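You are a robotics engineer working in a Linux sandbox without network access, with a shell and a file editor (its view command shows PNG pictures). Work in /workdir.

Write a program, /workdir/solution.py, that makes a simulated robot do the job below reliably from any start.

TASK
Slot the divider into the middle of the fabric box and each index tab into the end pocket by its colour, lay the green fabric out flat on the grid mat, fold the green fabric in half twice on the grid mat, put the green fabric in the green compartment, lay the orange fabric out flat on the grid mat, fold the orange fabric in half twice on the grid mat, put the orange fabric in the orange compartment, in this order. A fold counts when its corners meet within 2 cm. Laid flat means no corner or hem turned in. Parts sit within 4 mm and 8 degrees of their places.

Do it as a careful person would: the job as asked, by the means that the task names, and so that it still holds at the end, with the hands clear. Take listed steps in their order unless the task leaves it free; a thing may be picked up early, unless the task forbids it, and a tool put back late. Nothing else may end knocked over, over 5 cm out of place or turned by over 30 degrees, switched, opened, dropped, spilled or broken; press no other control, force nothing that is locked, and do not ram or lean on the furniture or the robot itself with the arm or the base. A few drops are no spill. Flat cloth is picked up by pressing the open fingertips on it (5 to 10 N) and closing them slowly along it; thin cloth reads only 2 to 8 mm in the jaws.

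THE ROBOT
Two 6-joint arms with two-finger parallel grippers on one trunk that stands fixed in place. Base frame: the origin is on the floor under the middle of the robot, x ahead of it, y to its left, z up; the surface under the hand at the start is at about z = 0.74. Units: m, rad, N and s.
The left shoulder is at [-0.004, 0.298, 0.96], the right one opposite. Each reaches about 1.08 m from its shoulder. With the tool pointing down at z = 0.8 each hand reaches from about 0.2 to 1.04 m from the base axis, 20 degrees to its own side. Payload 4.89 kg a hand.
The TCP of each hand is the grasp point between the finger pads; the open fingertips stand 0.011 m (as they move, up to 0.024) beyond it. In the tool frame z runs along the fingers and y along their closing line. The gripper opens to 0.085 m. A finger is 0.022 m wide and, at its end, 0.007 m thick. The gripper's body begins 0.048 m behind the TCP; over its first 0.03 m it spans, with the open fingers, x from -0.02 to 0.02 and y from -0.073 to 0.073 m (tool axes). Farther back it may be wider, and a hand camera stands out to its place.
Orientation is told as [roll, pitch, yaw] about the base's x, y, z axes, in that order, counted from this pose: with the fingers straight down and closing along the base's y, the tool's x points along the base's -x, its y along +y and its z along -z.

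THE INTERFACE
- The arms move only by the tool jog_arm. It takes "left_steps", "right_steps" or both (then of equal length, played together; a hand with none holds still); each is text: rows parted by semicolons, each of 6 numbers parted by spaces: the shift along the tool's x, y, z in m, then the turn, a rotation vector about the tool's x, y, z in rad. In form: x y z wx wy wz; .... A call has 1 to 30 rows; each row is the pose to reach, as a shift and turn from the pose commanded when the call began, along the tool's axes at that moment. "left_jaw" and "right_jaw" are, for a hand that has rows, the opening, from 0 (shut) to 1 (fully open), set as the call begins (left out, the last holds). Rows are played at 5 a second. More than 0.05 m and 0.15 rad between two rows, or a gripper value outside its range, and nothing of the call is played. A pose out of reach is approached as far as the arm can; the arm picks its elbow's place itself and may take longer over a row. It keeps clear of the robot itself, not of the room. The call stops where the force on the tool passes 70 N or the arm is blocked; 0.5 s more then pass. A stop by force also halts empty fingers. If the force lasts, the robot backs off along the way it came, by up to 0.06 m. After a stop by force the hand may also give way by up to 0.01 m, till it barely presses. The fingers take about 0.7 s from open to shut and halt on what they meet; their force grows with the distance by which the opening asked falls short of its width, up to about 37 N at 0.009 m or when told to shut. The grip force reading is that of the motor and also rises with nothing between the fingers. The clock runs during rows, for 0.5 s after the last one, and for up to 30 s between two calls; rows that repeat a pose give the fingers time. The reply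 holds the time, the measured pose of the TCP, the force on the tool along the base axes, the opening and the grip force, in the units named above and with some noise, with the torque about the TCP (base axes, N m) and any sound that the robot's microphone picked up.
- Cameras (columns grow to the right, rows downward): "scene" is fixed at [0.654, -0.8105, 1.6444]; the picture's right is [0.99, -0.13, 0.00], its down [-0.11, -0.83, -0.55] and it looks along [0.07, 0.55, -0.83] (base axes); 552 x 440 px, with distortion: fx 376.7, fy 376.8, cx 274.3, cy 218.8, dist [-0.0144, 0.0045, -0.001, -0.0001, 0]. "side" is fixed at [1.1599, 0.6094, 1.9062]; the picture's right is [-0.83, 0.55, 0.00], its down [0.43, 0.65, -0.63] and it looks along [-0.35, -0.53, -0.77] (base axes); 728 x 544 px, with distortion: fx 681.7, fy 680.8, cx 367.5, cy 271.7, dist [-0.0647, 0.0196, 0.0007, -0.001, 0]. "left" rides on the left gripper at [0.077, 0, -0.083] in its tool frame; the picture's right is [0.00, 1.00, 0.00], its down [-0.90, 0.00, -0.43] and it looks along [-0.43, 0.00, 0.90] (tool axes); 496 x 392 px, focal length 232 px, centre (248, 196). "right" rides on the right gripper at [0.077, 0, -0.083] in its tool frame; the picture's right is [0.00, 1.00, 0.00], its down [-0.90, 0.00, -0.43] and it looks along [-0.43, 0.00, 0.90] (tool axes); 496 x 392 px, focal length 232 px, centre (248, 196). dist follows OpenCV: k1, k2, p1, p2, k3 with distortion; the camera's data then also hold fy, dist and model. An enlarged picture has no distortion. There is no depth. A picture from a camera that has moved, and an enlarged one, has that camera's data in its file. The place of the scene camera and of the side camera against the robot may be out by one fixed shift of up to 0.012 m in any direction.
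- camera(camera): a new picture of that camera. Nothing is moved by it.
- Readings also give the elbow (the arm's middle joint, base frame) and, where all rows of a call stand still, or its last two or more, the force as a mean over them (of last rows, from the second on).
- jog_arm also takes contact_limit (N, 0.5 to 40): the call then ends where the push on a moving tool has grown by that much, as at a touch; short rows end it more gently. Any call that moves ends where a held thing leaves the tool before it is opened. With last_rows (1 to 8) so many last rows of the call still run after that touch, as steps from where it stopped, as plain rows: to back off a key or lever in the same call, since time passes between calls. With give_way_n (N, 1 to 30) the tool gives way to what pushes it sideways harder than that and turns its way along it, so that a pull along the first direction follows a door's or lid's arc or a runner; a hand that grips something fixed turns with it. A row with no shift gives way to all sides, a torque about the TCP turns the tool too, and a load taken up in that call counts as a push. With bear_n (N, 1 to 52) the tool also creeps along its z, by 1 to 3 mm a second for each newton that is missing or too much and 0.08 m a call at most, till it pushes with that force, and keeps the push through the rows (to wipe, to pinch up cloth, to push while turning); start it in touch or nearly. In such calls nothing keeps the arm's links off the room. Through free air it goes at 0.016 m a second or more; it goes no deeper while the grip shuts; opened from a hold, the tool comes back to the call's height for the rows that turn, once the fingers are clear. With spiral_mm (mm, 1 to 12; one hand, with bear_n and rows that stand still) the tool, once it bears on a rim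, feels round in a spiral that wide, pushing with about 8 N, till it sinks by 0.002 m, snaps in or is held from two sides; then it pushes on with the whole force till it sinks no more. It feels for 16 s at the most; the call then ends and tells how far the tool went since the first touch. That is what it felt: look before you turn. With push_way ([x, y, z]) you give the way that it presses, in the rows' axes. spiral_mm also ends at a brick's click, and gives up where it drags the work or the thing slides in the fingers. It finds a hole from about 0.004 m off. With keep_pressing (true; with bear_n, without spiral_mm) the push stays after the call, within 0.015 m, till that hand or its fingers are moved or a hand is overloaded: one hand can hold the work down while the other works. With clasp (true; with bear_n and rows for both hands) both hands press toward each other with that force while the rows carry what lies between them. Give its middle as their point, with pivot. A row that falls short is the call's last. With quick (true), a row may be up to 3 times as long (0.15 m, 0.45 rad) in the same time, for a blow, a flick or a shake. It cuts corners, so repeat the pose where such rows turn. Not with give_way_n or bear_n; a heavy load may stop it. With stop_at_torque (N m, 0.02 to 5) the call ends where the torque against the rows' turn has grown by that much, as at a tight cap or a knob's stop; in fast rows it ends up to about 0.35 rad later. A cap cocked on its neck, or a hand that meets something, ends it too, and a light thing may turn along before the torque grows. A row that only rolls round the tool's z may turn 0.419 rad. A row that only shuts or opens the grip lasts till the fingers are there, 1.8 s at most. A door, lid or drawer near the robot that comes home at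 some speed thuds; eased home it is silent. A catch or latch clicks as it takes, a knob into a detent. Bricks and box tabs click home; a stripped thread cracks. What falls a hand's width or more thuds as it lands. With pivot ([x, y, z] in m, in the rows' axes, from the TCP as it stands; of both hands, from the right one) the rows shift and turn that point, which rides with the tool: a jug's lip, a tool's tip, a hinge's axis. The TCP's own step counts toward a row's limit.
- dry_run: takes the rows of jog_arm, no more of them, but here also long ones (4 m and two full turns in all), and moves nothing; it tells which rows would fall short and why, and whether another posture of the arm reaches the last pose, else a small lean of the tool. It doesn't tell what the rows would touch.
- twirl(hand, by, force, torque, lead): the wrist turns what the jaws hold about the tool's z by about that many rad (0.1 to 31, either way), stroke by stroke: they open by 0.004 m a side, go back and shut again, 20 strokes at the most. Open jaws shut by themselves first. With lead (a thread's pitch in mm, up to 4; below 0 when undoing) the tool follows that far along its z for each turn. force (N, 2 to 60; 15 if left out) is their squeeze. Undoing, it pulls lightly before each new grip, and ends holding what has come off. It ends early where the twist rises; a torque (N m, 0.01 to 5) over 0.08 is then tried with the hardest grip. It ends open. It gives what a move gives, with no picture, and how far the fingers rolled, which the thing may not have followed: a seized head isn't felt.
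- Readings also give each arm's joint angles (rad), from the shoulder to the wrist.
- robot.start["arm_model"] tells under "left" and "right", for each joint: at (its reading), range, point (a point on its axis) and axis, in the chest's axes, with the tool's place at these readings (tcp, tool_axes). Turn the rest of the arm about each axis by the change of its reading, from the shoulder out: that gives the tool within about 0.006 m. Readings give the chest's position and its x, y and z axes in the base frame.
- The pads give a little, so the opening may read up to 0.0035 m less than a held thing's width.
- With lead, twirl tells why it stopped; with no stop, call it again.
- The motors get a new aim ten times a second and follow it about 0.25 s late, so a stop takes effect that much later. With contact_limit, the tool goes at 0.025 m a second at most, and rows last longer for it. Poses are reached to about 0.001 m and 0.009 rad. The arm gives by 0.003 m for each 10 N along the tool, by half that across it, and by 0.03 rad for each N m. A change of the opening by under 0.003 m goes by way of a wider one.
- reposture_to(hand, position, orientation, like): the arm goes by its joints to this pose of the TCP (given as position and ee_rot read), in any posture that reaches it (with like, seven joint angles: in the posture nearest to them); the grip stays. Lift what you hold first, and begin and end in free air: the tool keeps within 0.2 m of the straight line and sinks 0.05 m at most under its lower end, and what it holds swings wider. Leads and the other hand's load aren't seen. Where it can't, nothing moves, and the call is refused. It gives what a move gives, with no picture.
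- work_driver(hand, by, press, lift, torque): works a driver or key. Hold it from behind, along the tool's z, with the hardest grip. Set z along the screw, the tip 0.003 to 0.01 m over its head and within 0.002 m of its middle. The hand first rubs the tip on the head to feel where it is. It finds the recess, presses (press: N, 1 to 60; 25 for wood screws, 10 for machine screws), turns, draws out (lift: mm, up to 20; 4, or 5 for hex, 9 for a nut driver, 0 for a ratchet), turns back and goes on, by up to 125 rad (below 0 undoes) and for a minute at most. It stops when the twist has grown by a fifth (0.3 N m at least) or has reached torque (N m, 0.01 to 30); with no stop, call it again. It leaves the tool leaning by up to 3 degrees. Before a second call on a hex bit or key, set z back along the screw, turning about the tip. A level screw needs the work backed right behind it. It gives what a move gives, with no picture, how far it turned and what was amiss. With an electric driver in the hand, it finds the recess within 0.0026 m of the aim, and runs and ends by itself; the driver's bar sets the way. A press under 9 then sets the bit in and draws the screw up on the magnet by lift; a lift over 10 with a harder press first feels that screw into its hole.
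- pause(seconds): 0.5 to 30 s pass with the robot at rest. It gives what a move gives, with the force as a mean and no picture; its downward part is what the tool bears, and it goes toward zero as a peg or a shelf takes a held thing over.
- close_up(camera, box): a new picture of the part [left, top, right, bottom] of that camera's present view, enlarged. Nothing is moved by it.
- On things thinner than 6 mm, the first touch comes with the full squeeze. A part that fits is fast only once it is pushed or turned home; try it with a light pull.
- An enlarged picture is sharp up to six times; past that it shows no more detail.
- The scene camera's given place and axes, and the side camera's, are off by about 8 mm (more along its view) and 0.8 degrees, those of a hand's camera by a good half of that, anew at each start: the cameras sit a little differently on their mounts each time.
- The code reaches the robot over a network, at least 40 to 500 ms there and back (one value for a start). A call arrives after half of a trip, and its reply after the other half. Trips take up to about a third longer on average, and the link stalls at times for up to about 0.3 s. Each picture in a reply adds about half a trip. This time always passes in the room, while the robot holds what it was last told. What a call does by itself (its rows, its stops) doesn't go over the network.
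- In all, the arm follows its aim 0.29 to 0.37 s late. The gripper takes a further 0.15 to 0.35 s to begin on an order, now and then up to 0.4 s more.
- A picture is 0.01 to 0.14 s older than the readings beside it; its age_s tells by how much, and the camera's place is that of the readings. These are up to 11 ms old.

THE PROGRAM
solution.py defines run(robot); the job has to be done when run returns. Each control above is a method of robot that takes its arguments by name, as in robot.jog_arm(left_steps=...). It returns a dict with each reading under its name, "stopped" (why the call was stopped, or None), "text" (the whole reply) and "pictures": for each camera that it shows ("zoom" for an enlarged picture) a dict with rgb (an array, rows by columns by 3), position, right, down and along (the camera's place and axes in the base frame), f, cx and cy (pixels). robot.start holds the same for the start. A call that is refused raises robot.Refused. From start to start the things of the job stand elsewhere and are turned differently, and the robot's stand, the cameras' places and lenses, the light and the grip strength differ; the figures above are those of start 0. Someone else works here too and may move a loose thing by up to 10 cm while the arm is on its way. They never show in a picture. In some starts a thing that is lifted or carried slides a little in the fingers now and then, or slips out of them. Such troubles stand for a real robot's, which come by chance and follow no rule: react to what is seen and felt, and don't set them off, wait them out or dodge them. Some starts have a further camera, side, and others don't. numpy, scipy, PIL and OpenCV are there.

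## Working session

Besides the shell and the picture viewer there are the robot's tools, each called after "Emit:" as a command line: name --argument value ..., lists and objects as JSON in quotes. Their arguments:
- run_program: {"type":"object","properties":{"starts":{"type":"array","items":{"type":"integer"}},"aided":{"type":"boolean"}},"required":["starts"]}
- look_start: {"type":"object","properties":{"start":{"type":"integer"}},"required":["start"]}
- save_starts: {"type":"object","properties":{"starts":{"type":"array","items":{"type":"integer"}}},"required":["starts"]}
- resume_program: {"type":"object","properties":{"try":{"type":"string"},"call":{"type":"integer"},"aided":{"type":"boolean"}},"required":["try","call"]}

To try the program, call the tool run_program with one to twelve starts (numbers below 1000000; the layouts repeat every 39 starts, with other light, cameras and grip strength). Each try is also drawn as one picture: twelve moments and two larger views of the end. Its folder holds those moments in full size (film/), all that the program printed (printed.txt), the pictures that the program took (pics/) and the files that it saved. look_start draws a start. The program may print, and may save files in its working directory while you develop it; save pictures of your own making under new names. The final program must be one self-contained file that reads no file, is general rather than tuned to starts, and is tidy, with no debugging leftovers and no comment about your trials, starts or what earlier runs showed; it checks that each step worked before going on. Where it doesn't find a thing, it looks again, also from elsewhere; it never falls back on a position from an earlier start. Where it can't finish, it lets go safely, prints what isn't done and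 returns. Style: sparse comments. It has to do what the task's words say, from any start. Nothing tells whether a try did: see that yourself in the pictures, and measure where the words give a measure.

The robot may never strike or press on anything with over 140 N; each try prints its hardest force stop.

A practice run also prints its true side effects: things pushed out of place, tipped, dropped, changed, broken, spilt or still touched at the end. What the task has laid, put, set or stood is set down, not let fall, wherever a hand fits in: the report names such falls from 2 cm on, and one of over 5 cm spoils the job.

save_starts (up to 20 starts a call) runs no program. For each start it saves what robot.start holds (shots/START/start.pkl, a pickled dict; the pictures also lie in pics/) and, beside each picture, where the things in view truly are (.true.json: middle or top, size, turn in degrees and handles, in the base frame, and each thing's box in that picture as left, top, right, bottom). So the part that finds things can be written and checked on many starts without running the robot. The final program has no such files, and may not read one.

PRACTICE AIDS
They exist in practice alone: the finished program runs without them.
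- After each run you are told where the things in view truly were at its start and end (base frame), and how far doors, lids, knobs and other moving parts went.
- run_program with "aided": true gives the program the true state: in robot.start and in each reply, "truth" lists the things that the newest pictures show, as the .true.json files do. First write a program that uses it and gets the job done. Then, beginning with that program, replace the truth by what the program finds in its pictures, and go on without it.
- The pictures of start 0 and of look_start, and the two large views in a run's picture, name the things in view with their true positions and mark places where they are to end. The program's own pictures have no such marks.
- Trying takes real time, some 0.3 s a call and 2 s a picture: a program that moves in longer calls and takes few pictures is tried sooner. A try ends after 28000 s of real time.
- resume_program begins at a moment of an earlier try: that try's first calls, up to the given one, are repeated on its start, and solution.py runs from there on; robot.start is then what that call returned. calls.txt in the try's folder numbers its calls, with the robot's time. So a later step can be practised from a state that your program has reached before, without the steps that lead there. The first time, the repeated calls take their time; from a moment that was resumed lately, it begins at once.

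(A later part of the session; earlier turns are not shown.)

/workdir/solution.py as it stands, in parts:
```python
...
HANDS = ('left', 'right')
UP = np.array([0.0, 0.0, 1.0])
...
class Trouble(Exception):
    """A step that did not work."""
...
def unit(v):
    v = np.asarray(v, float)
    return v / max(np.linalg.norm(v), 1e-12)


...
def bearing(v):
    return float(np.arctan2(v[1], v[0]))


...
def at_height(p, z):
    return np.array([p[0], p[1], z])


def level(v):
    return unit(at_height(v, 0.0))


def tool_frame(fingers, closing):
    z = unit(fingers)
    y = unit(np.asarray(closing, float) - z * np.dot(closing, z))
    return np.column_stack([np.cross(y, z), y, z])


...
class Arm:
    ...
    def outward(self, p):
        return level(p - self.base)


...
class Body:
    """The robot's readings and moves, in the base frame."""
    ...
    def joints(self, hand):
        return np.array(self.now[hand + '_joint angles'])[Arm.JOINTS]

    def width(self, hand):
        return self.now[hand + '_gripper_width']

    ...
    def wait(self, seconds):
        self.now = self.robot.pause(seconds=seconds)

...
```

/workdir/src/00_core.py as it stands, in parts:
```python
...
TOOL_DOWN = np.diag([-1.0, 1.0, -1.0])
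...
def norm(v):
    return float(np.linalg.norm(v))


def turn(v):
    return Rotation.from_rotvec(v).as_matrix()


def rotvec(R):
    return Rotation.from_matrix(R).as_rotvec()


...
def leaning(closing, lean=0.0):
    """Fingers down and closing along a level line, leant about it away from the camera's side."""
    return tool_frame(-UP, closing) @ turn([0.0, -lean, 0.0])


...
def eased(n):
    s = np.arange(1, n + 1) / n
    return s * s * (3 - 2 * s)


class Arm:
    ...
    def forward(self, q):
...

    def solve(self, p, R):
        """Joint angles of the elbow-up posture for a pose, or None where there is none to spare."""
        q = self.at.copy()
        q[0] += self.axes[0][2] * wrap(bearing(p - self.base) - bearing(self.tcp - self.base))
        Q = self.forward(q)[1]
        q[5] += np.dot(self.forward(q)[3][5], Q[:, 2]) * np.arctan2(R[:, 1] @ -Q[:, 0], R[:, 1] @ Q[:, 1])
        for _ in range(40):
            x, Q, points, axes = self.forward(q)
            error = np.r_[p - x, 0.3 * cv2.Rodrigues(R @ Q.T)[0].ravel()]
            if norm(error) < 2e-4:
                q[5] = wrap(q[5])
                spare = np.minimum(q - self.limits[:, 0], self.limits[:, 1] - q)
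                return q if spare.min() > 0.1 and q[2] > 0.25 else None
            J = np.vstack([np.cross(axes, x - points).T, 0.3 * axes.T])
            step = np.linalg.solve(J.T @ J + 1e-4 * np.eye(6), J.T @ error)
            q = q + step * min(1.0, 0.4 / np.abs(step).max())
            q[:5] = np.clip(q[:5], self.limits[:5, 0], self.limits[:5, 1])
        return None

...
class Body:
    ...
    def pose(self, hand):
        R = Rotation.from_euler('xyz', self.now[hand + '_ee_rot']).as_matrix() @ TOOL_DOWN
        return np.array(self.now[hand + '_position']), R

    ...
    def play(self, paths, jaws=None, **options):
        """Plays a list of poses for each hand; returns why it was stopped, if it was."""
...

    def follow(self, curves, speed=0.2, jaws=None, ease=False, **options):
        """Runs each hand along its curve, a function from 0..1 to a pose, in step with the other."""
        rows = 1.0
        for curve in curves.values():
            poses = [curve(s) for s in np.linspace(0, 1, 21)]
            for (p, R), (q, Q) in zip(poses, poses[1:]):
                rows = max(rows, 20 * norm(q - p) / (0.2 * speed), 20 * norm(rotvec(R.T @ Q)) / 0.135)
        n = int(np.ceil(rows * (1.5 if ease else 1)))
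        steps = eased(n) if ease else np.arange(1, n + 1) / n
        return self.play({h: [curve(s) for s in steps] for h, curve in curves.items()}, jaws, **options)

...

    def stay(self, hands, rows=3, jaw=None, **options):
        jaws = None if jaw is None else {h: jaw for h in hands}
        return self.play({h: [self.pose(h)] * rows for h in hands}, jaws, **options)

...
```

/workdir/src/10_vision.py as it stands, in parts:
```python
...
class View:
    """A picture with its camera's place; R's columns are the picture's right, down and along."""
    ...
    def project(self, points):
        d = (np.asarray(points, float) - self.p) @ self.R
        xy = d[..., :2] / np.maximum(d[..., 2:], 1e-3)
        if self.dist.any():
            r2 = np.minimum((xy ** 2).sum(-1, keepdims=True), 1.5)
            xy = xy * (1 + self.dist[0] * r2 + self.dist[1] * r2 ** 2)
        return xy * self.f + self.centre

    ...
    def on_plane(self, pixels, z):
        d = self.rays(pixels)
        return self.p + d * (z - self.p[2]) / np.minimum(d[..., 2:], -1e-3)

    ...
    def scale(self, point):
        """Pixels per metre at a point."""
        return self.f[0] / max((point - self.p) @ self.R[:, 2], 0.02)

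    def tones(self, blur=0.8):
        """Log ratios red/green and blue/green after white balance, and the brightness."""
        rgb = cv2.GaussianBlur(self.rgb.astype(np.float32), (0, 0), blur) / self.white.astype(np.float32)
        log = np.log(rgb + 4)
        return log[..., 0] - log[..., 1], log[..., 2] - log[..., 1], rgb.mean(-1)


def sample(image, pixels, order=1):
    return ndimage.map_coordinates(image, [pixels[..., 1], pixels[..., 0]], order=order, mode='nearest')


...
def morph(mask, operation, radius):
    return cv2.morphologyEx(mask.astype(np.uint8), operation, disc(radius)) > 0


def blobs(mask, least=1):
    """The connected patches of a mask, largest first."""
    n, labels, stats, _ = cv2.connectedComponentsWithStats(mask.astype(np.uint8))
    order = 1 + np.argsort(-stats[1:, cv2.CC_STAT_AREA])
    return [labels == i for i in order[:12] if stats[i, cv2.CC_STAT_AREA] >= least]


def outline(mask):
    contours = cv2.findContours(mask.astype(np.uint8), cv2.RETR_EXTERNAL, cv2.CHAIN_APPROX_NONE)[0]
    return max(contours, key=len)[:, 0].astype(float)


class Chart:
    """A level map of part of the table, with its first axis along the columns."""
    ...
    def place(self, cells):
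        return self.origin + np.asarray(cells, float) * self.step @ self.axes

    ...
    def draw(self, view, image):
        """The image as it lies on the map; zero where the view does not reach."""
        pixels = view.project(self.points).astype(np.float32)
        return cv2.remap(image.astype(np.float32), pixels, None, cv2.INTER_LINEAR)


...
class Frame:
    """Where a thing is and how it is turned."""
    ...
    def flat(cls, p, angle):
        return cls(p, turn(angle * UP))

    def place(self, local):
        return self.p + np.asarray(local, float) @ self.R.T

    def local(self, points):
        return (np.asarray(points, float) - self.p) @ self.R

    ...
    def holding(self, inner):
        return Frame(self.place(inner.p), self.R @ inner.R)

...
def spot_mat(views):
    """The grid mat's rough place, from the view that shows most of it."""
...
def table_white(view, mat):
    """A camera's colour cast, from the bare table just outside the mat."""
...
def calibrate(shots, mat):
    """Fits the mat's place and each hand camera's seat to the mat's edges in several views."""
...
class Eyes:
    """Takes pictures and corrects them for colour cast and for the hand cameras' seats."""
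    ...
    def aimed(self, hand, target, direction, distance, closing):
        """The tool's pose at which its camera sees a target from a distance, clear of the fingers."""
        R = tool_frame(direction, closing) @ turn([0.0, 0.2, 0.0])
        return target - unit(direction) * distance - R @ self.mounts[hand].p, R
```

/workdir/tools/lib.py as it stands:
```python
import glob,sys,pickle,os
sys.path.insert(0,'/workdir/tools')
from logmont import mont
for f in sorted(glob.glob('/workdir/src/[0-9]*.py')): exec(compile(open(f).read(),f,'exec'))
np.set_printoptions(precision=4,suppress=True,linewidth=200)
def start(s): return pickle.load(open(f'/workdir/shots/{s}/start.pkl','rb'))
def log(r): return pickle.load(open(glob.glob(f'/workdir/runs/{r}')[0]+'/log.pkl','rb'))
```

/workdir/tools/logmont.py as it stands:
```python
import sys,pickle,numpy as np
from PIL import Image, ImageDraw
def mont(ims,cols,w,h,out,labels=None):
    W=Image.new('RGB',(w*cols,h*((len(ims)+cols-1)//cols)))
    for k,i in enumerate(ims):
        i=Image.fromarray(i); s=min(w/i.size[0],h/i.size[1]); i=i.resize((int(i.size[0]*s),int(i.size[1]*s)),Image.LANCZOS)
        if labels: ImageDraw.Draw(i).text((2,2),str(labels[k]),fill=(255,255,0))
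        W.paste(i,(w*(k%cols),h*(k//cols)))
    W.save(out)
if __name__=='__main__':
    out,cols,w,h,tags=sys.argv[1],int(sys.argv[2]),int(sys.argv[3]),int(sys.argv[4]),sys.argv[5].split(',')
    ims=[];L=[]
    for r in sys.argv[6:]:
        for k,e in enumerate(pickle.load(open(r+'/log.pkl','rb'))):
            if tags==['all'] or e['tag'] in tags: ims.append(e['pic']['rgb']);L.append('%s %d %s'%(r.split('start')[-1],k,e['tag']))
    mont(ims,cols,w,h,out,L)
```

View /workdir/view/a.png

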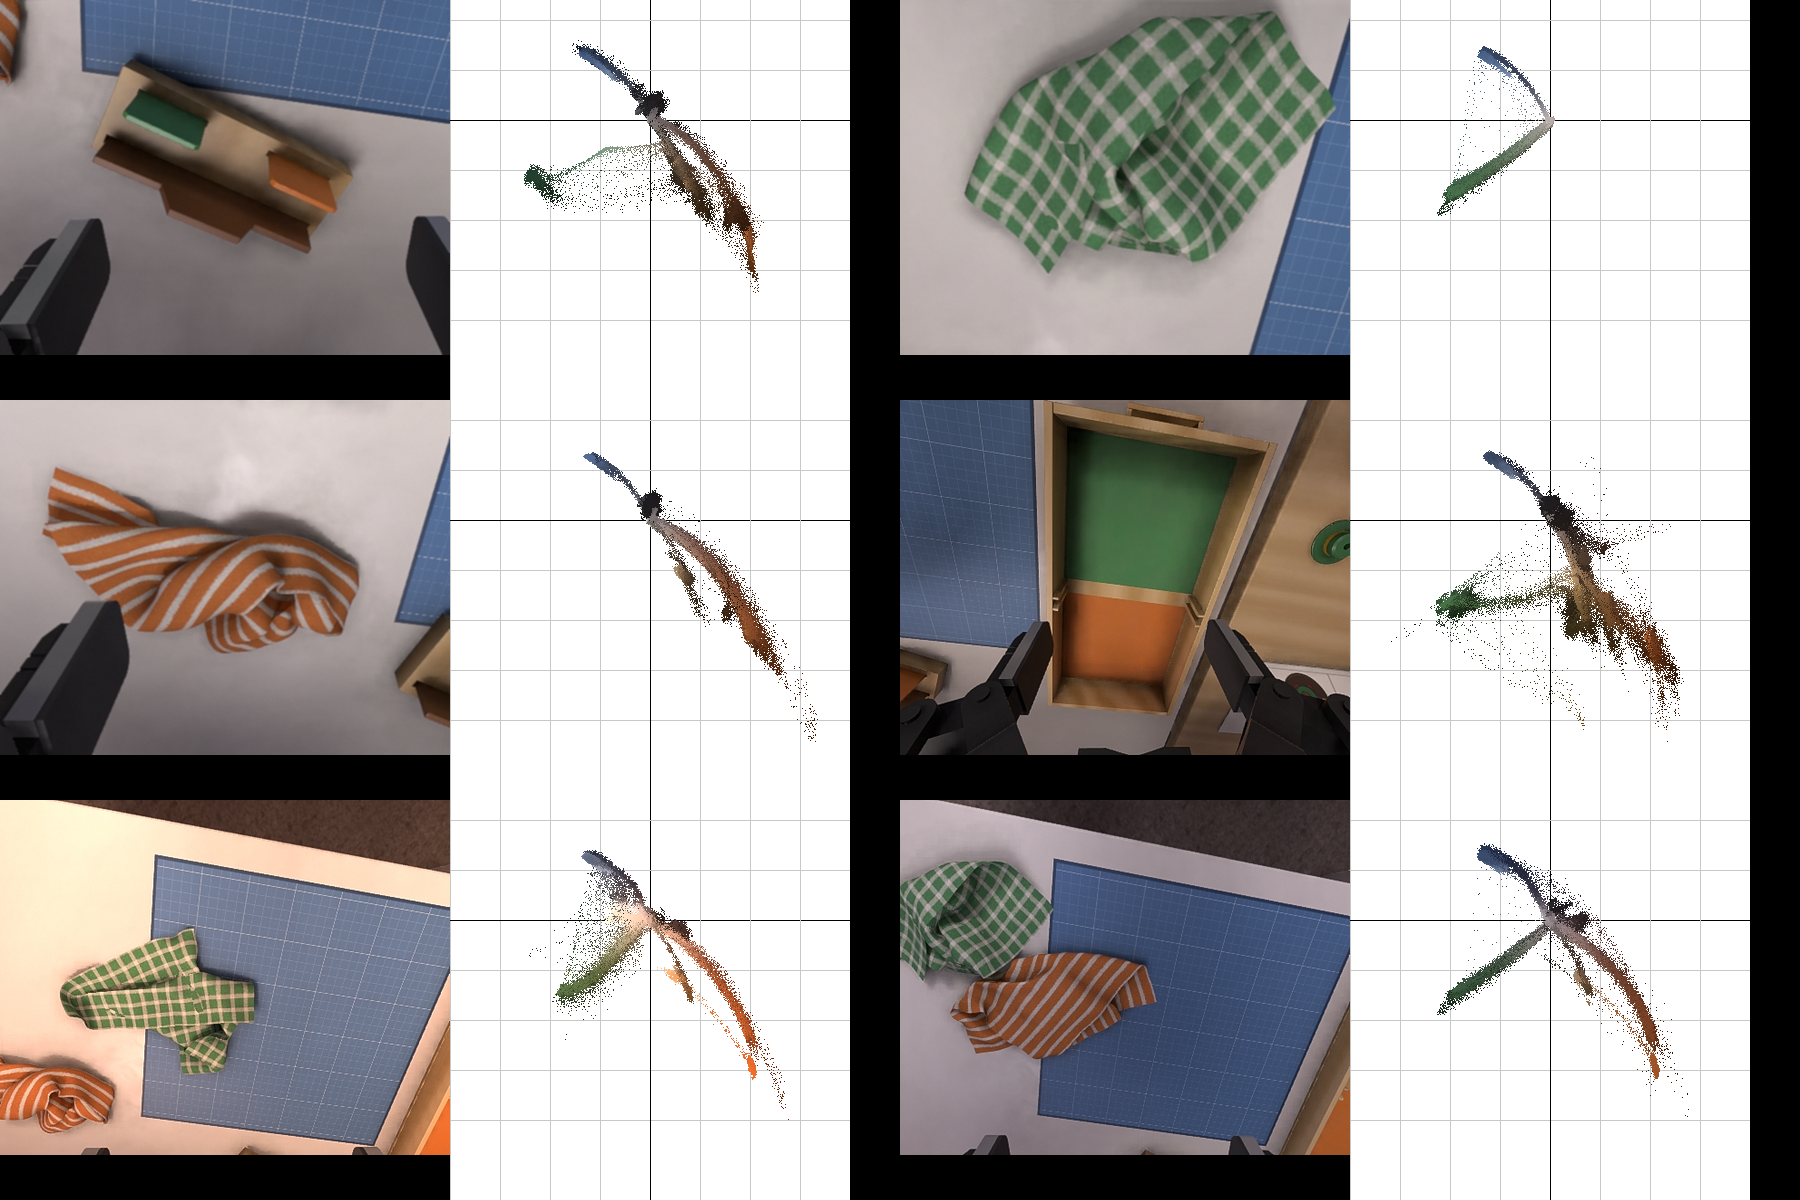

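```bash
cd /workdir; python3 - <<'EOF'
s=open('src/00_core.py').read()
a=s.index('    def follow(self'); b=s.index('    def stay(self')
s=s[:a]+'''    def leg(self, hand, start, goal):
        """A straight line between poses, as a function of 0..1; a large turn goes the wrist's way."""
        (p0, R0), (p, R), arm = start, goal, self.arms[hand]
        w = rotvec(R0.T @ R)
        first, last = (arm.solve(p0, R0, spare=-0.1), arm.solve(p, R)) if norm(w) > 0.5 else (None, None)
        if first is None or last is None:
            return lambda s: (p0 + s * (p - p0), R0 @ turn(s * w))
        return lambda s: (p0 + s * (p - p0), arm.forward(first + s * (last - first))[1])

    def sweep(self, routes, speed=0.22, jaws=None, ease=False, **options):
        """Takes each hand through its list of poses, in step with the other."""
        legs, lengths = [], []
        here = {hand: self.pose(hand) for hand in routes}
        for i in range(max(len(route) for route in routes.values())):
            goals = {hand: route[min(i, len(route) - 1)] for hand, route in routes.items()}
            legs.append({hand: self.leg(hand, here[hand], goals[hand]) for hand in routes})
            here, rows = goals, 0.01
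            for leg in legs[-1].values():
                poses = [leg(s) for s in np.linspace(0, 1, 7)]
                for (p, R), (q, Q) in zip(poses, poses[1:]):
                    rows = max(rows, 6 * norm(q - p) / (0.2 * speed), 6 * norm(rotvec(R.T @ Q)) / 0.135)
            lengths.append(rows if ease else np.ceil(rows))
        ends = np.r_[0, np.cumsum(lengths)]
        times = ends[-1] * eased(int(np.ceil(1.5 * ends[-1]))) if ease else np.arange(1, ends[-1] + 1)
        index = np.clip(np.searchsorted(ends, times) - 1, 0, len(legs) - 1)
        paths = {hand: [legs[i][hand]((t - ends[i]) / lengths[i]) for i, t in zip(index, times)] for hand in routes}
        return self.play(paths, jaws, **options)

    def move(self, hand, p, R=None, speed=0.22, jaw=None, **options):
        goal = np.asarray(p, float), self.pose(hand)[1] if R is None else R
        return self.sweep({hand: [goal]}, speed, None if jaw is None else {hand: jaw}, **options)

'''+s[b:]
s=s.replace('''    def solve(self, p, R):
        """Joint angles of the elbow-up posture for a pose, or None where there is none to spare."""''','''    def solve(self, p, R, spare=0.1):
        """Joint angles of the elbow-up posture for a pose, or None if a joint would be near its end."""''')
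s=s.replace('''                spare = np.minimum(q - self.limits[:, 0], self.limits[:, 1] - q)
                return q if spare.min() > 0.1 and q[2] > 0.25 else None''','''                room = np.minimum(q - self.limits[:, 0], self.limits[:, 1] - q)
                return q if room.min() > spare and room[2] > 2 * spare else None''')
open('src/00_core.py','w').write(s)
EOF
cat > src/30_cloth.py <<'EOF'


# ---------------------------------------------------------------- fabrics

FINGERTIP = 0.0245


def dyed(view, colour):
    red, blue, bright = view.tones()
    if colour == 'green':
        return (red < -0.13) & (blue < -0.06) & (bright > 12)
    return (red > 0.22) & (blue < -0.08) & (blue > -1.55 * red) & (bright > 12)


def cloth_mask(view, colour, near, allowed=True):
    """The fabric's pixels: its dyed squares or stripes, and the pale threads among them."""
    mm = view.scale(near) / 1000
    core = morph(dyed(view, colour) & allowed, cv2.MORPH_OPEN, 0.6 * mm)
    fringe = morph(core, cv2.MORPH_DILATE, 5.5 * mm)
    bluish = view.tones()[1] > 0.11
    around = [cv2.GaussianBlur((m & ~fringe).astype(np.float32), (0, 0), 4 * mm) for m in (bluish, ~bluish)]
    mask = morph(core, cv2.MORPH_CLOSE, 6 * mm) | (fringe & (around[0] > 4 * around[1]))
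    return morph(mask & ~bluish, cv2.MORPH_CLOSE, 1.2 * mm)


def fingertip_pose(point, closing, lean=0.0):
    """The tool's pose that puts the lowest edge of the fingertips at a point."""
    R = leaning(closing, lean)
    return point - R @ [0.009 * np.clip(lean / 0.2, -1, 1), 0, FINGERTIP], R
EOF
cat > src/dev.py <<'EOF'


import os, pickle, time, sys, traceback
START=int(os.getcwd().split('start')[-1].split('_')[0]) if 'start' in os.getcwd() else 0
np.set_printoptions(precision=4,suppress=True,linewidth=200)
LOG=[]; T0=time.time(); BODY=[]
def note(*a):
    with open('notes.txt','a') as f: print('[%d %.0f %.0f]'%(BODY[0].robot._n if BODY else 0,BODY[0].now['time'] if BODY else 0,time.time()-T0),*a,file=f)
_look=Eyes.look
def look(self,camera,points=None,margin=0.02,tag=''):
    v=_look(self,camera,points,margin)
    d=dict(v.__dict__)
    if 'tool' in d: d['tool']=(v.tool.p,v.tool.R)
    LOG.append(dict(tag=tag or sys._getframe(1).f_code.co_name,cam=camera,view=d,pic=dict(rgb=v.rgb),read={k:x for k,x in self.body.now.items() if k not in('pictures','text')}))
    v.index=len(LOG)-1
    return v
Eyes.look=look
def savelog(): pickle.dump(LOG,open('log.pkl','wb'))
def thing(tr,name):
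    for t in tr or []:
        if t['name']==name: return t
def show(b,h,tag=''):
    r=b.now; note(tag,h,r[h+'_position'],r[h+'_ee_rot'],'F',r[h+'_wrist_force'],'w',r[h+'_gripper_width'],r[h+'_gripper_force'],r['stopped'])
EOF
cat >> tools/lib.py <<'EOF'
def asview(e):
    v=View.__new__(View); v.__dict__.update(e['view'])
    if 'tool' in e['view']: v.tool=Frame(*e['view']['tool'])
    return v
def draw_mask(v,m,c=(255,255,0)):
    im=v.rgb.copy() if isinstance(v,View) else v
    cv2.drawContours(im,cv2.findContours(m.astype(np.uint8),cv2.RETR_LIST,cv2.CHAIN_APPROX_NONE)[0],-1,c,1); return im
EOF
cat > /tmp/t.py <<'EOF'
import sys; sys.path.insert(0,'/workdir/tools')
from lib import *
M=Frame.flat([.725,-.226,.74],np.radians(-9))
ims=[]
for s in range(6):
    L=log(f'005_start{s}'); col=['green','orange'][s%2]
    for k in (4,9,18):
        cam=L[k]['cam']; w=table_white(View(start(s)['pictures'][cam]),M)
        v=View(L[k]['pic'],w); ims.append(draw_mask(v,cloth_mask(v,col,np.array([.7,-.27,1.05 if cam=='left' else .75]))))
mont(ims,6,330,285,'/workdir/view/a.png')
for s,ks,col in [(0,range(1,8),'green'),(1,range(1,8),'orange'),(4,range(19,26),'green'),(3,range(10,17),'orange')]:
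    L=log(f'005_start{s}'); w=table_white(View(start(s)['pictures']['left']),M)
    g=np.stack(np.meshgrid(np.arange(-.12,.12,.004),np.arange(-.12,.12,.004),np.arange(.03,.42,.004)),-1).reshape(-1,3)
    for k in ks:
        v=View(L[k]['pic'],w); r=L[k]['read']; F=Frame(r['right_position'],Rotation.from_euler('xyz',r['right_ee_rot']).as_matrix()@TOOL_DOWN)
        m=morph(blobs(cloth_mask(v,col,F.place([0,0,.2])))[0],cv2.MORPH_DILATE,3)
        g=g[sample(m.astype(np.uint8),v.project(F.place(g)),0)>0]
    d=np.linalg.norm(g-[0,0,FINGERTIP],axis=1); print(col,d.max(),g[d.argmax()])
EOF
python3 /tmp/t.py
```

```text
green 0.314245525027804 [ 0.052 -0.016  0.334]
orange 0.3106931766228544 [0.04 0.04 0.33]
green 0.3066761321002992 [-0.012 -0.024  0.33 ]
orange 0.2947850912105295 [0.048 0.028 0.314]
```

View /workdir/view/a.png

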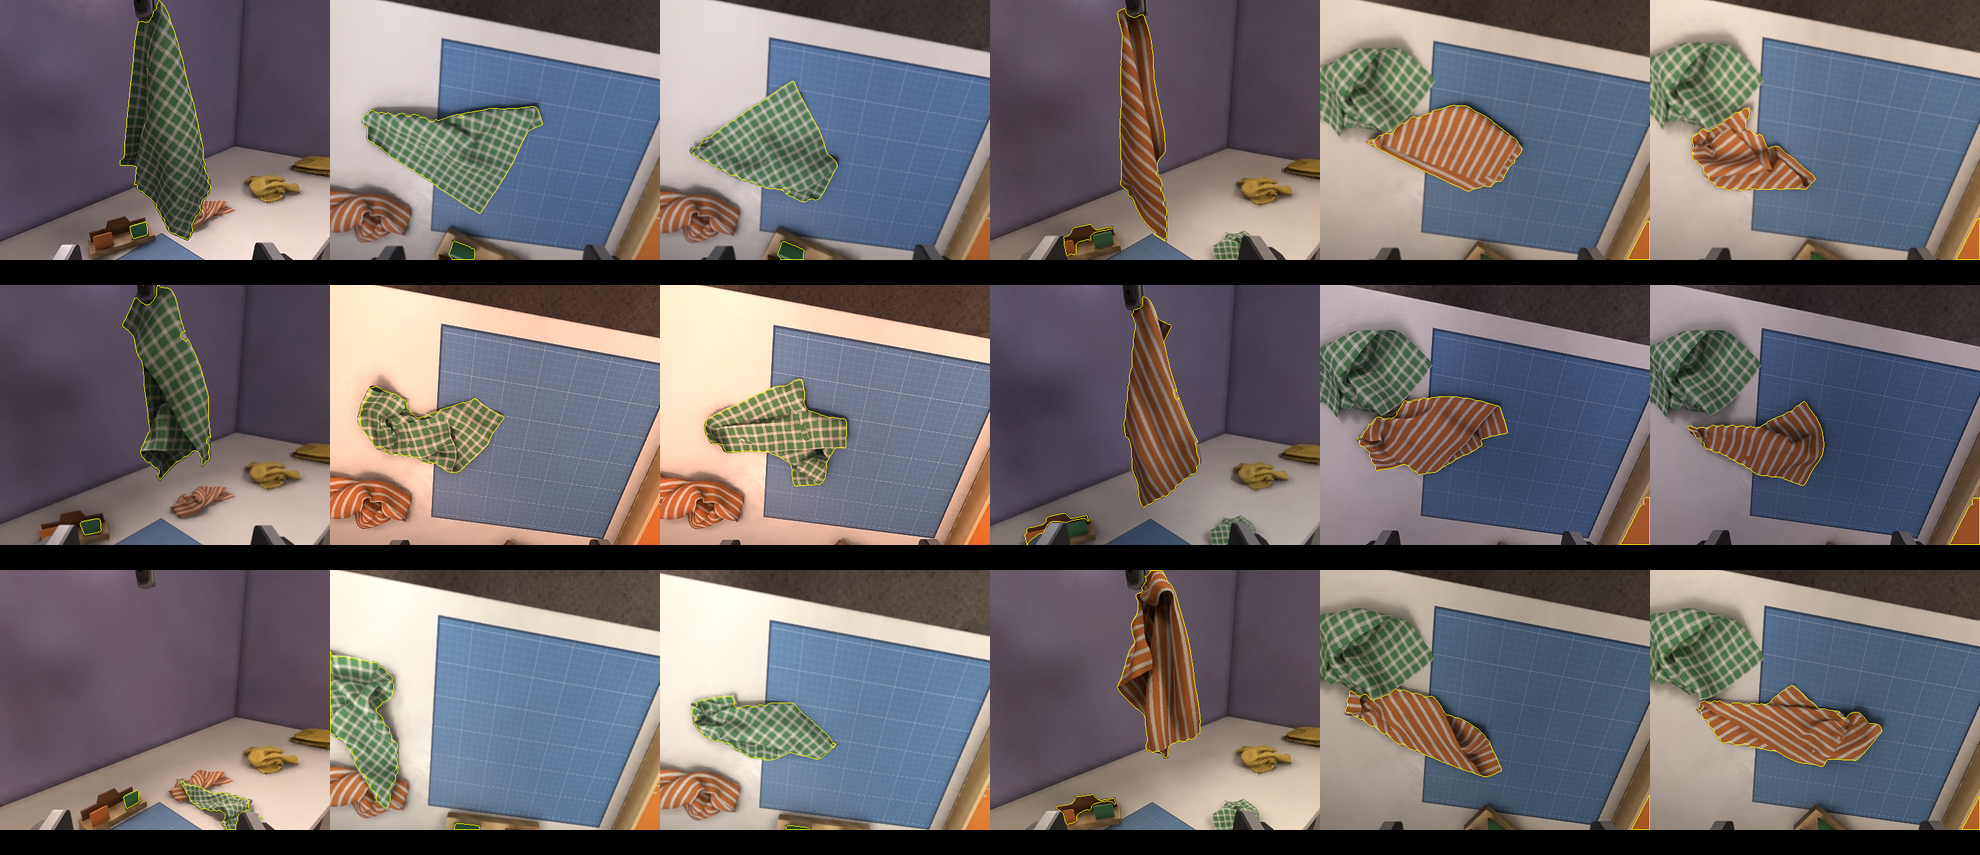

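```bash
cd /workdir; cat > body.py <<'EOF'
def park_pose(b,h):
    base=b.arms[h].base
    return np.array([0.50,0.12 if h=='left' else -0.50,1.05]),TOOL_DOWN
def setup(robot):
    b=Body(robot); BODY.append(b); e=Eyes(b)
    mat=spot_mat(list(e.first.values()))
    shots=[]
    for h in HANDS:
        other=HANDS[h=='left']; out=b.arms[h].outward(mat.p); side=np.cross(UP,out)
        plan=[(35,0,0,.40),(38,-22,-75,.33),(25,15,70,.36),(55,0,0,.34)] if h=='left' else [(5,0,0,.42),(15,60,-80,.33),(25,0,170,.34),(15,-70,80,.36)]
        for k,(tilt,az,roll,dist) in enumerate(plan):
            d=-UP*np.cos(np.radians(tilt))+turn(UP*np.radians(az))@out*np.sin(np.radians(tilt))
            p,R=e.aimed(h,mat.p,d,dist,turn(UP*np.radians(roll))@side)
            if b.arms[h].solve(p,R) is None: note('unreachable',h,k); continue
            b.sweep({h:[(p,R)],other:[park_pose(b,other)]} if k==0 else {h:[(p,R)]}); b.wait(0.5)
            v=e.look(h,tag='cal')
            if k==0:
                mat=spot_mat([v]) or mat; v.white=e.white[h]=table_white(v,mat)
            shots.append((h,v))
    t=time.process_time()
    mat,seats=calibrate(shots,mat); e.seats=seats
    note('mat',mat.p,np.degrees(bearing(mat.R[:,0])),seats,time.process_time()-t)
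    for c in e.fixed: e.white[c]=table_white(e.first[c],mat)
    return b,e,mat
def grip_pose(b,h,point,d,prefer=None,lean0=0):
    opts=[]
    for lean in np.radians([0,10,20,30,40]):
        for dev in np.radians([0,15,-15,30,-30]):
            for sg in (1,-1):
                c=turn(UP*dev)@d*sg
                if prefer is not None and c@prefer<0: continue
                R=leaning(c); s=1 if -R[:,0]@b.arms[h].outward(point)>0 else -1
                opts.append((lean+1.5*abs(dev)+(0.05 if s<0 else 0),c,lean*s))
    for _,c,lean in sorted(opts,key=lambda o:o[0]):
        p,R=fingertip_pose(point,c,lean)
        if b.arms[h].solve(p,R) is not None and b.arms[h].solve(p+0.05*UP,R) is not None: return p,R
    raise Trouble('reach %s %s'%(h,point))
def up(pose,dz): return pose[0]+dz*UP,pose[1]
def pinch(b,poses,op=0.036,f=7):
    hs=list(poses)
    b.sweep({h:[up(poses[h],0.07)] for h in hs},jaws={h:op for h in hs})
    b.sweep({h:[up(poses[h],0.006)] for h in hs},speed=0.12)
    for h in hs:
        pw=b.pose(h)[1].T@-UP
        b.stay([h],4,bear_n=f,push_way=list(map(float,pw))); show(b,h,'bear')
        b.stay([h],5,jaw=0,bear_n=f,push_way=list(map(float,pw))); show(b,h,'pinched')
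    b.sweep({h:[up(b.pose(h),0.03)] for h in hs},speed=0.1)
    for h in hs: show(b,h,'up')
    if not all(b.width(h)>0.0007 for h in hs): raise Trouble('missed')
def tip(b,h): p,R=b.pose(h); return p+R[:,2]*FINGERTIP
def lying(e,v,col,mat):
    ch=Chart(mat.p+0.002*UP,(0.24,0.26),0.001,bearing(mat.R[:,0]))
    m=ch.draw(v,cloth_mask(v,col,mat.p))>0.5
    m&=mat.local(ch.points)[...,1]<0.19
    m=blobs(m)[0]
    return ch,m,ch.place(outline(m))
def inward(C,k,r=0.035):
    n=np.linalg.norm(C-C[k],axis=1)<r
    w=C[n]-C[k]; w=w[np.linalg.norm(w,axis=1)>r*0.4]; w/=np.linalg.norm(w,axis=1)[:,None]
    return level(w.mean(0))
def survey(b,e,mat,tag,extra={}):
    h='right'; out=b.arms[h].outward(mat.p)
    b.sweep({h:[e.aimed(h,mat.p,-UP+0.1*out,0.42,mat.R[:,1])],**extra},jaws={h:0.085})
    return e.look(h,mat.place([[x,y,0] for x in(-.17,.17) for y in(-.18,.18)]),0.0,tag=tag)
def fixed(e,mat,tag):
    for c in e.fixed: e.look(c,mat.place([[x,y,z] for x in(-.17,.17) for y in(-.18,.18) for z in (0,.3)]),0.0,tag=tag)
def chain(robot):
    b,e,mat=setup(robot); U,V=mat.R[:,0],mat.R[:,1]; L,Rr='left','right'
    col=['green','orange'][START%2]; air=(START//2)%2; roll=[0,0,0,0,25,25,25,25][START%8]
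    c,d=(np.array([.594,-.375,.74]),unit([.1,-1,0])) if col=='green' else (np.array([.727,-.656,.74]),unit([.5,.85,0]))
    pinch(b,{Rr:grip_pose(b,Rr,c+d*0.014,d)})
    R=b.pose(Rr)[1]
    if air:
        H=mat.place([-0.06,-0.04,0.56]); out=b.arms[L].outward(H); side=np.cross(UP,out)
        Rl=tool_frame(out,side)
        b.sweep({Rr:[(at_height(tip(b,Rr),1.1),R),(H,TOOL_DOWN@turn([0,0,0.8]))],L:[(at_height(H-out*0.30,1.08),Rl)]},ease=True)
        g=np.stack(np.meshgrid(np.arange(-.12,.12,.004),np.arange(-.12,.12,.004),np.arange(.15,.40,.004)),-1).reshape(-1,3)
        for a in (0.8,0,-0.8):
            if a!=0.8: b.move(Rr,H,TOOL_DOWN@turn([0,0,a]),ease=True)
            b.wait(0.5); F=Frame(*b.pose(Rr))
            v=e.look(L,F.place([[0,0,0.02],[0,0,.38]]),0.1,tag='hang')
            m=morph(blobs(cloth_mask(v,col,F.place([0,0,.2])))[0],cv2.MORPH_DILATE,3)
            g=g[sample(m.astype(np.uint8),v.project(F.place(g)),0)>0]
        low=g[:,2].max(); C=F.place(g[np.abs(g[:,2]-(low-0.018))<0.005].mean(0)); note('lowest',low,C)
        Rl=tool_frame(out,side); P=C-out*(FINGERTIP-0.016)
        b.sweep({L:[(P-out*0.08,Rl),(P,Rl)]},jaws={L:0.07},speed=0.15); e.look(L,tag='atgrab')
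        b.stay([L],5,jaw=0); show(b,L,'air'); e.look(L,tag='atgrab')
        if b.width(L)<0.0007: raise Trouble('air miss')
        D=low-FINGERTIP-0.02
        cl=U*np.sign(U@side)
        b.sweep({L:[(mat.place([-0.04,0.10,0.32]),tool_frame(-V-UP,cl)),fingertip_pose(mat.place([0.0,D/2,0.26]),cl,0.3)],Rr:[(mat.place([-0.03,-0.08,0.48]),b.pose(Rr)[1]),fingertip_pose(mat.place([0.0,-D/2,0.26]),V)]},speed=0.15)
    else:
        cl=V
        out=b.arms[L].outward(mat.p)
        b.sweep({Rr:[(at_height(tip(b,Rr),1.1),R),fingertip_pose(mat.place([-0.03,0.15,0.35]),cl)]},ease=True)
        b.sweep({Rr:[fingertip_pose(mat.place([-0.03,0.07,0.33]),cl),fingertip_pose(mat.place([-0.03,-0.20,0.13]),cl)]},speed=0.12)
        b.move(L,*e.aimed(L,mat.place([-0.03,0.03,0]),-UP+0.4*out,0.26,np.cross(UP,out)))
        v=e.look(L,tag='trail'); ch,m,C=lying(e,v,col,mat); k=np.argmax(C@V); d=inward(C,k); note('tip',mat.local(C[k]),d)
        pose=grip_pose(b,L,at_height(C[k]+d*0.013,mat.p[2]),d)
        pinch(b,{L:pose}); D=0.29
        cl=V*np.sign(V@pose[1][:,1])
        b.sweep({L:[fingertip_pose(mat.place([0,D/2,0.26]),cl,0.2*np.sign(cl@V))],Rr:[fingertip_pose(mat.place([0,-D/2,0.26]),V)]},speed=0.15)
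    show(b,L,'diag'); show(b,Rr,'diag'); fixed(e,mat,'diag')
    RL,RR=b.pose(L)[1],b.pose(Rr)[1]
    def hold(u,z,R,v,r=0):
        R=turn(-V*np.radians(r))@R
        return mat.place([u,v,z])-R[:,2]*FINGERTIP,R
    b.sweep({L:[hold(0.12,0.23,RL,D/2,10)],Rr:[hold(0.12,0.23,RR,-D/2,10)]},ease=True)
    b.sweep({h:[hold(0.07,0.18,Q,v,10),hold(-0.10,0.04,Q,v,roll),hold(-0.14,0.015,Q,v,roll)] for h,Q,v in((L,RL,D/2),(Rr,RR,-D/2))},speed=0.12)
    show(b,L,'tri'); show(b,Rr,'tri')
    b.stay([Rr],2,jaw=0.04); b.sweep({Rr:[up(b.pose(Rr),0.08)]})
    v=survey(b,e,mat,'triangle'); ch,m,C=lying(e,v,col,mat); k=np.argmax(C@U); d=inward(C,k); note('apex',mat.local(C[k]),d,m.sum()/1e6)
    pose=grip_pose(b,Rr,at_height(C[k]+d*0.013,mat.p[2]),d)
    pinch(b,{Rr:pose})
    W=0.105
    cR=unit(U-V); cR*=np.sign((turn(-UP*np.pi/4)@pose[1][:,1])@cR); cL=unit(U+V)
    def both(u,z,w=W): return {L:grip_pose(b,L,mat.place([u,w,z]),cL,cL),Rr:grip_pose(b,Rr,mat.place([u,-w,z]),cR,cR)}
    keys=[both(-0.08,0.30),both(-0.17,0.28)]
    b.sweep({h:[k[h] for k in keys] for h in HANDS},speed=0.18,ease=True); show(b,L,'sheet'); show(b,Rr,'sheet'); fixed(e,mat,'sheet')
    keys=[both(-0.12,0.24),both(0.07,0.05),both(0.11,0.008)]
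    b.sweep({h:[k[h] for k in keys] for h in HANDS},speed=0.12)
    b.stay(HANDS,2,jaw=0.03); b.sweep({h:[up(b.pose(h),0.08)] for h in HANDS})
    v=survey(b,e,mat,'flat',{L:[park_pose(b,L)]}); ch,m,C=lying(e,v,col,mat); note('flat',m.sum()/1e6,cv2.minAreaRect(outline(m).astype(np.float32)))
def run(robot):
    try: chain(robot)
    except Exception: note(traceback.format_exc())
    savelog()
EOF
cat src/[0-9]*.py src/dev.py body.py > solution.py
cat > tools/fake.py <<'EOF'
"""Kinematics-only stand-in, to catch plain coding errors before a real try."""
from lib import *
class Fake:
    class Refused(Exception): pass
    def __init__(s,n=0):
        s.start=start(n); s.r=dict(s.start); s._n=0; s.b=Body(s); s.mount=Eyes(s.b).mounts
    def jog_arm(s,**k):
        s._n+=1; s.r=dict(s.r); n=0
        for h in HANDS:
            if h+'_steps' not in k: continue
            rows=np.array([r.split() for r in k[h+'_steps'].split(';')],float); n=len(rows); assert n<=30
            s.b.now=s.r; p,R=s.b.pose(h); last=(p,R); lq=s.b.joints(h)
            for r in rows:
                P,Q=p+R@r[:3],R@turn(r[3:]); m=3 if k.get('quick') else 1
                assert norm(P-last[0])<=.05*m and norm(rotvec(last[1].T@Q))<=.15*m,(h,'step',norm(P-last[0]),norm(rotvec(last[1].T@Q)))
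                q=s.b.arms[h].solve(P,Q,spare=0.0)
                if q is None: print('  UNREACHABLE',s._n,h,P)
                else:
                    if np.abs(q-lq).max()>.8: print('  JUMP',s._n,h,lq,q)
                    lq=q; pts=s.b.arms[h].forward(q)[2]
                    if pts[3:,2].min()<.87: print('  LOW WRIST',s._n,h,pts[3:].round(2).tolist())
                last=(P,Q)
            s.r[h+'_position']=list(P); s.r[h+'_ee_rot']=list(Rotation.from_matrix(Q@TOOL_DOWN).as_euler('xyz')); s.r[h+'_joint angles']=list(np.insert(lq,2,0))
            if h+'_jaw' in k: s.r[h+'_gripper_width']=max(k[h+'_jaw']*.085,.002)
        s.r['time']+=n/5+.8; return s.r
    def pause(s,seconds): s._n+=1; s.r['time']+=seconds+.5; return s.r
    def camera(s,camera): return s.close_up(camera,None)
    def close_up(s,camera,box):
        s._n+=1; pic=dict(s.start['pictures'][camera]); s.b.now=s.r
        if camera in HANDS:
            F=Frame(*s.b.pose(camera)).holding(s.mount[camera]); pic.update(position=F.p,right=F.R[:,0],down=F.R[:,1],along=F.R[:,2])
        v=View(pic); px=np.stack(np.meshgrid(np.arange(v.size[0]),np.arange(v.size[1])),-1); M=Frame.flat([.725,-.226,.74],np.radians(-9))
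        l=M.local(v.on_plane(px,.74)); im=np.full(pic['rgb'].shape,150,np.uint8)
        im[(np.abs(l[...,0])<.16)&(np.abs(l[...,1])<.175)]=(70,105,150)
        im[np.abs(l[...,0]+.03)+np.abs(l[...,1])<.08]=(70,120,70) if s.green else (170,95,55)
        pic['rgb']=im; return dict(pictures={camera:pic})
EOF
cat > /tmp/t.py <<'EOF'
import sys,os; sys.path.insert(0,'/workdir/tools')
from fake import *
os.makedirs('/tmp/fk',exist_ok=True); os.chdir('/tmp/fk')
for n in map(int,sys.argv[1:]):
    if os.path.exists('notes.txt'): os.remove('notes.txt')
    G={}; exec(compile(open('/workdir/solution.py').read(),'sol','exec'),G); G['START']=n
    f=Fake(n); f.green=n%2==0; G['run'](f); print(os.popen("grep -v -E 'bear|pinched| up ' notes.txt | cut -c1-220").read())
EOF
cp /tmp/t.py tools/fakerun.py; python3 tools/fakerun.py 0 7
```

```text
[18 24 1] unreachable right 2
[21 30 2] mat [ 0.725 -0.226  0.74 ] -9.028194144503116 {'left': array([ 0.    ,  0.0001, -0.    ,  0.0001, -0.0001,  0.0002]), 'right': array([ 0.0001,  0.0001,  0.    ,  0.0004, -0.0005,  0.0006])} 0.9174075560000001
[30 52 2] tip [-0.03   0.079  0.002] [-0.1196 -0.9928  0.    ]
[36 62 2] diag left [np.float64(0.7516453566784442), np.float64(-0.08341369477294613), np.float64(1.0258352330670777)] [np.float64(5.598114861948833e-07), np.float64(-0.20000065591498295), np.float64(-0.15757364553212752
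[36 62 2] diag right [np.float64(0.7022375466121612), np.float64(-0.3691945958935645), np.float64(1.0245366876272852)] [np.float64(1.4381125180984444e-06), np.float64(2.9292141190406795e-06), np.float64(-0.15757059160923
[40 68 2] tri left [np.float64(0.6046702827021535), np.float64(-0.06006057479058572), np.float64(0.7790544723057063)] [np.float64(5.598114861948833e-07), np.float64(-0.20000065591498317), np.float64(-0.15757364553212755)
[40 68 2] tri right [np.float64(0.5639655725777859), np.float64(-0.34722451567950136), np.float64(0.779537445790312)] [np.float64(1.4381125180984444e-06), np.float64(2.9292141190406795e-06), np.float64(-0.157570591609239
[44 72 3] apex [ 0.047 -0.     0.002] [-0.9843  0.1766  0.    ] 0.012751
[50 86 3] sheet left [np.float64(0.5735691530136775), np.float64(-0.09562081806674647), np.float64(1.0445428845391613)] [np.float64(3.899459864564747e-06), np.float64(2.5701970483016368e-06), np.float64(-0.94296778289585
[50 86 3] sheet right [np.float64(0.5406190549426363), np.float64(-0.30301120481643684), np.float64(1.0445394825927066)] [np.float64(3.4967617523196104e-06), np.float64(-1.4974382149812726e-06), np.float64(0.627821638143
[57 96 4] flat 0.01275 ((210.00001525878906, 260.0), (113.1370849609375, 113.1370849609375), 45.0)

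[18 24 1] unreachable right 2
[21 30 2] mat [ 0.725 -0.226  0.74 ] -9.010665513886055 {'left': array([ 0.0001, -0.0001,  0.    , -0.0001, -0.0001,  0.    ]), 'right': array([ 0.    ,  0.0001,  0.0001,  0.0002, -0.    ,  0.0002])} 0.9167321489999996
[30 50 2] Traceback (most recent call last):
  File "sol", line 658, in run
  File "sol", line 615, in chain
IndexError: list index out of range
```

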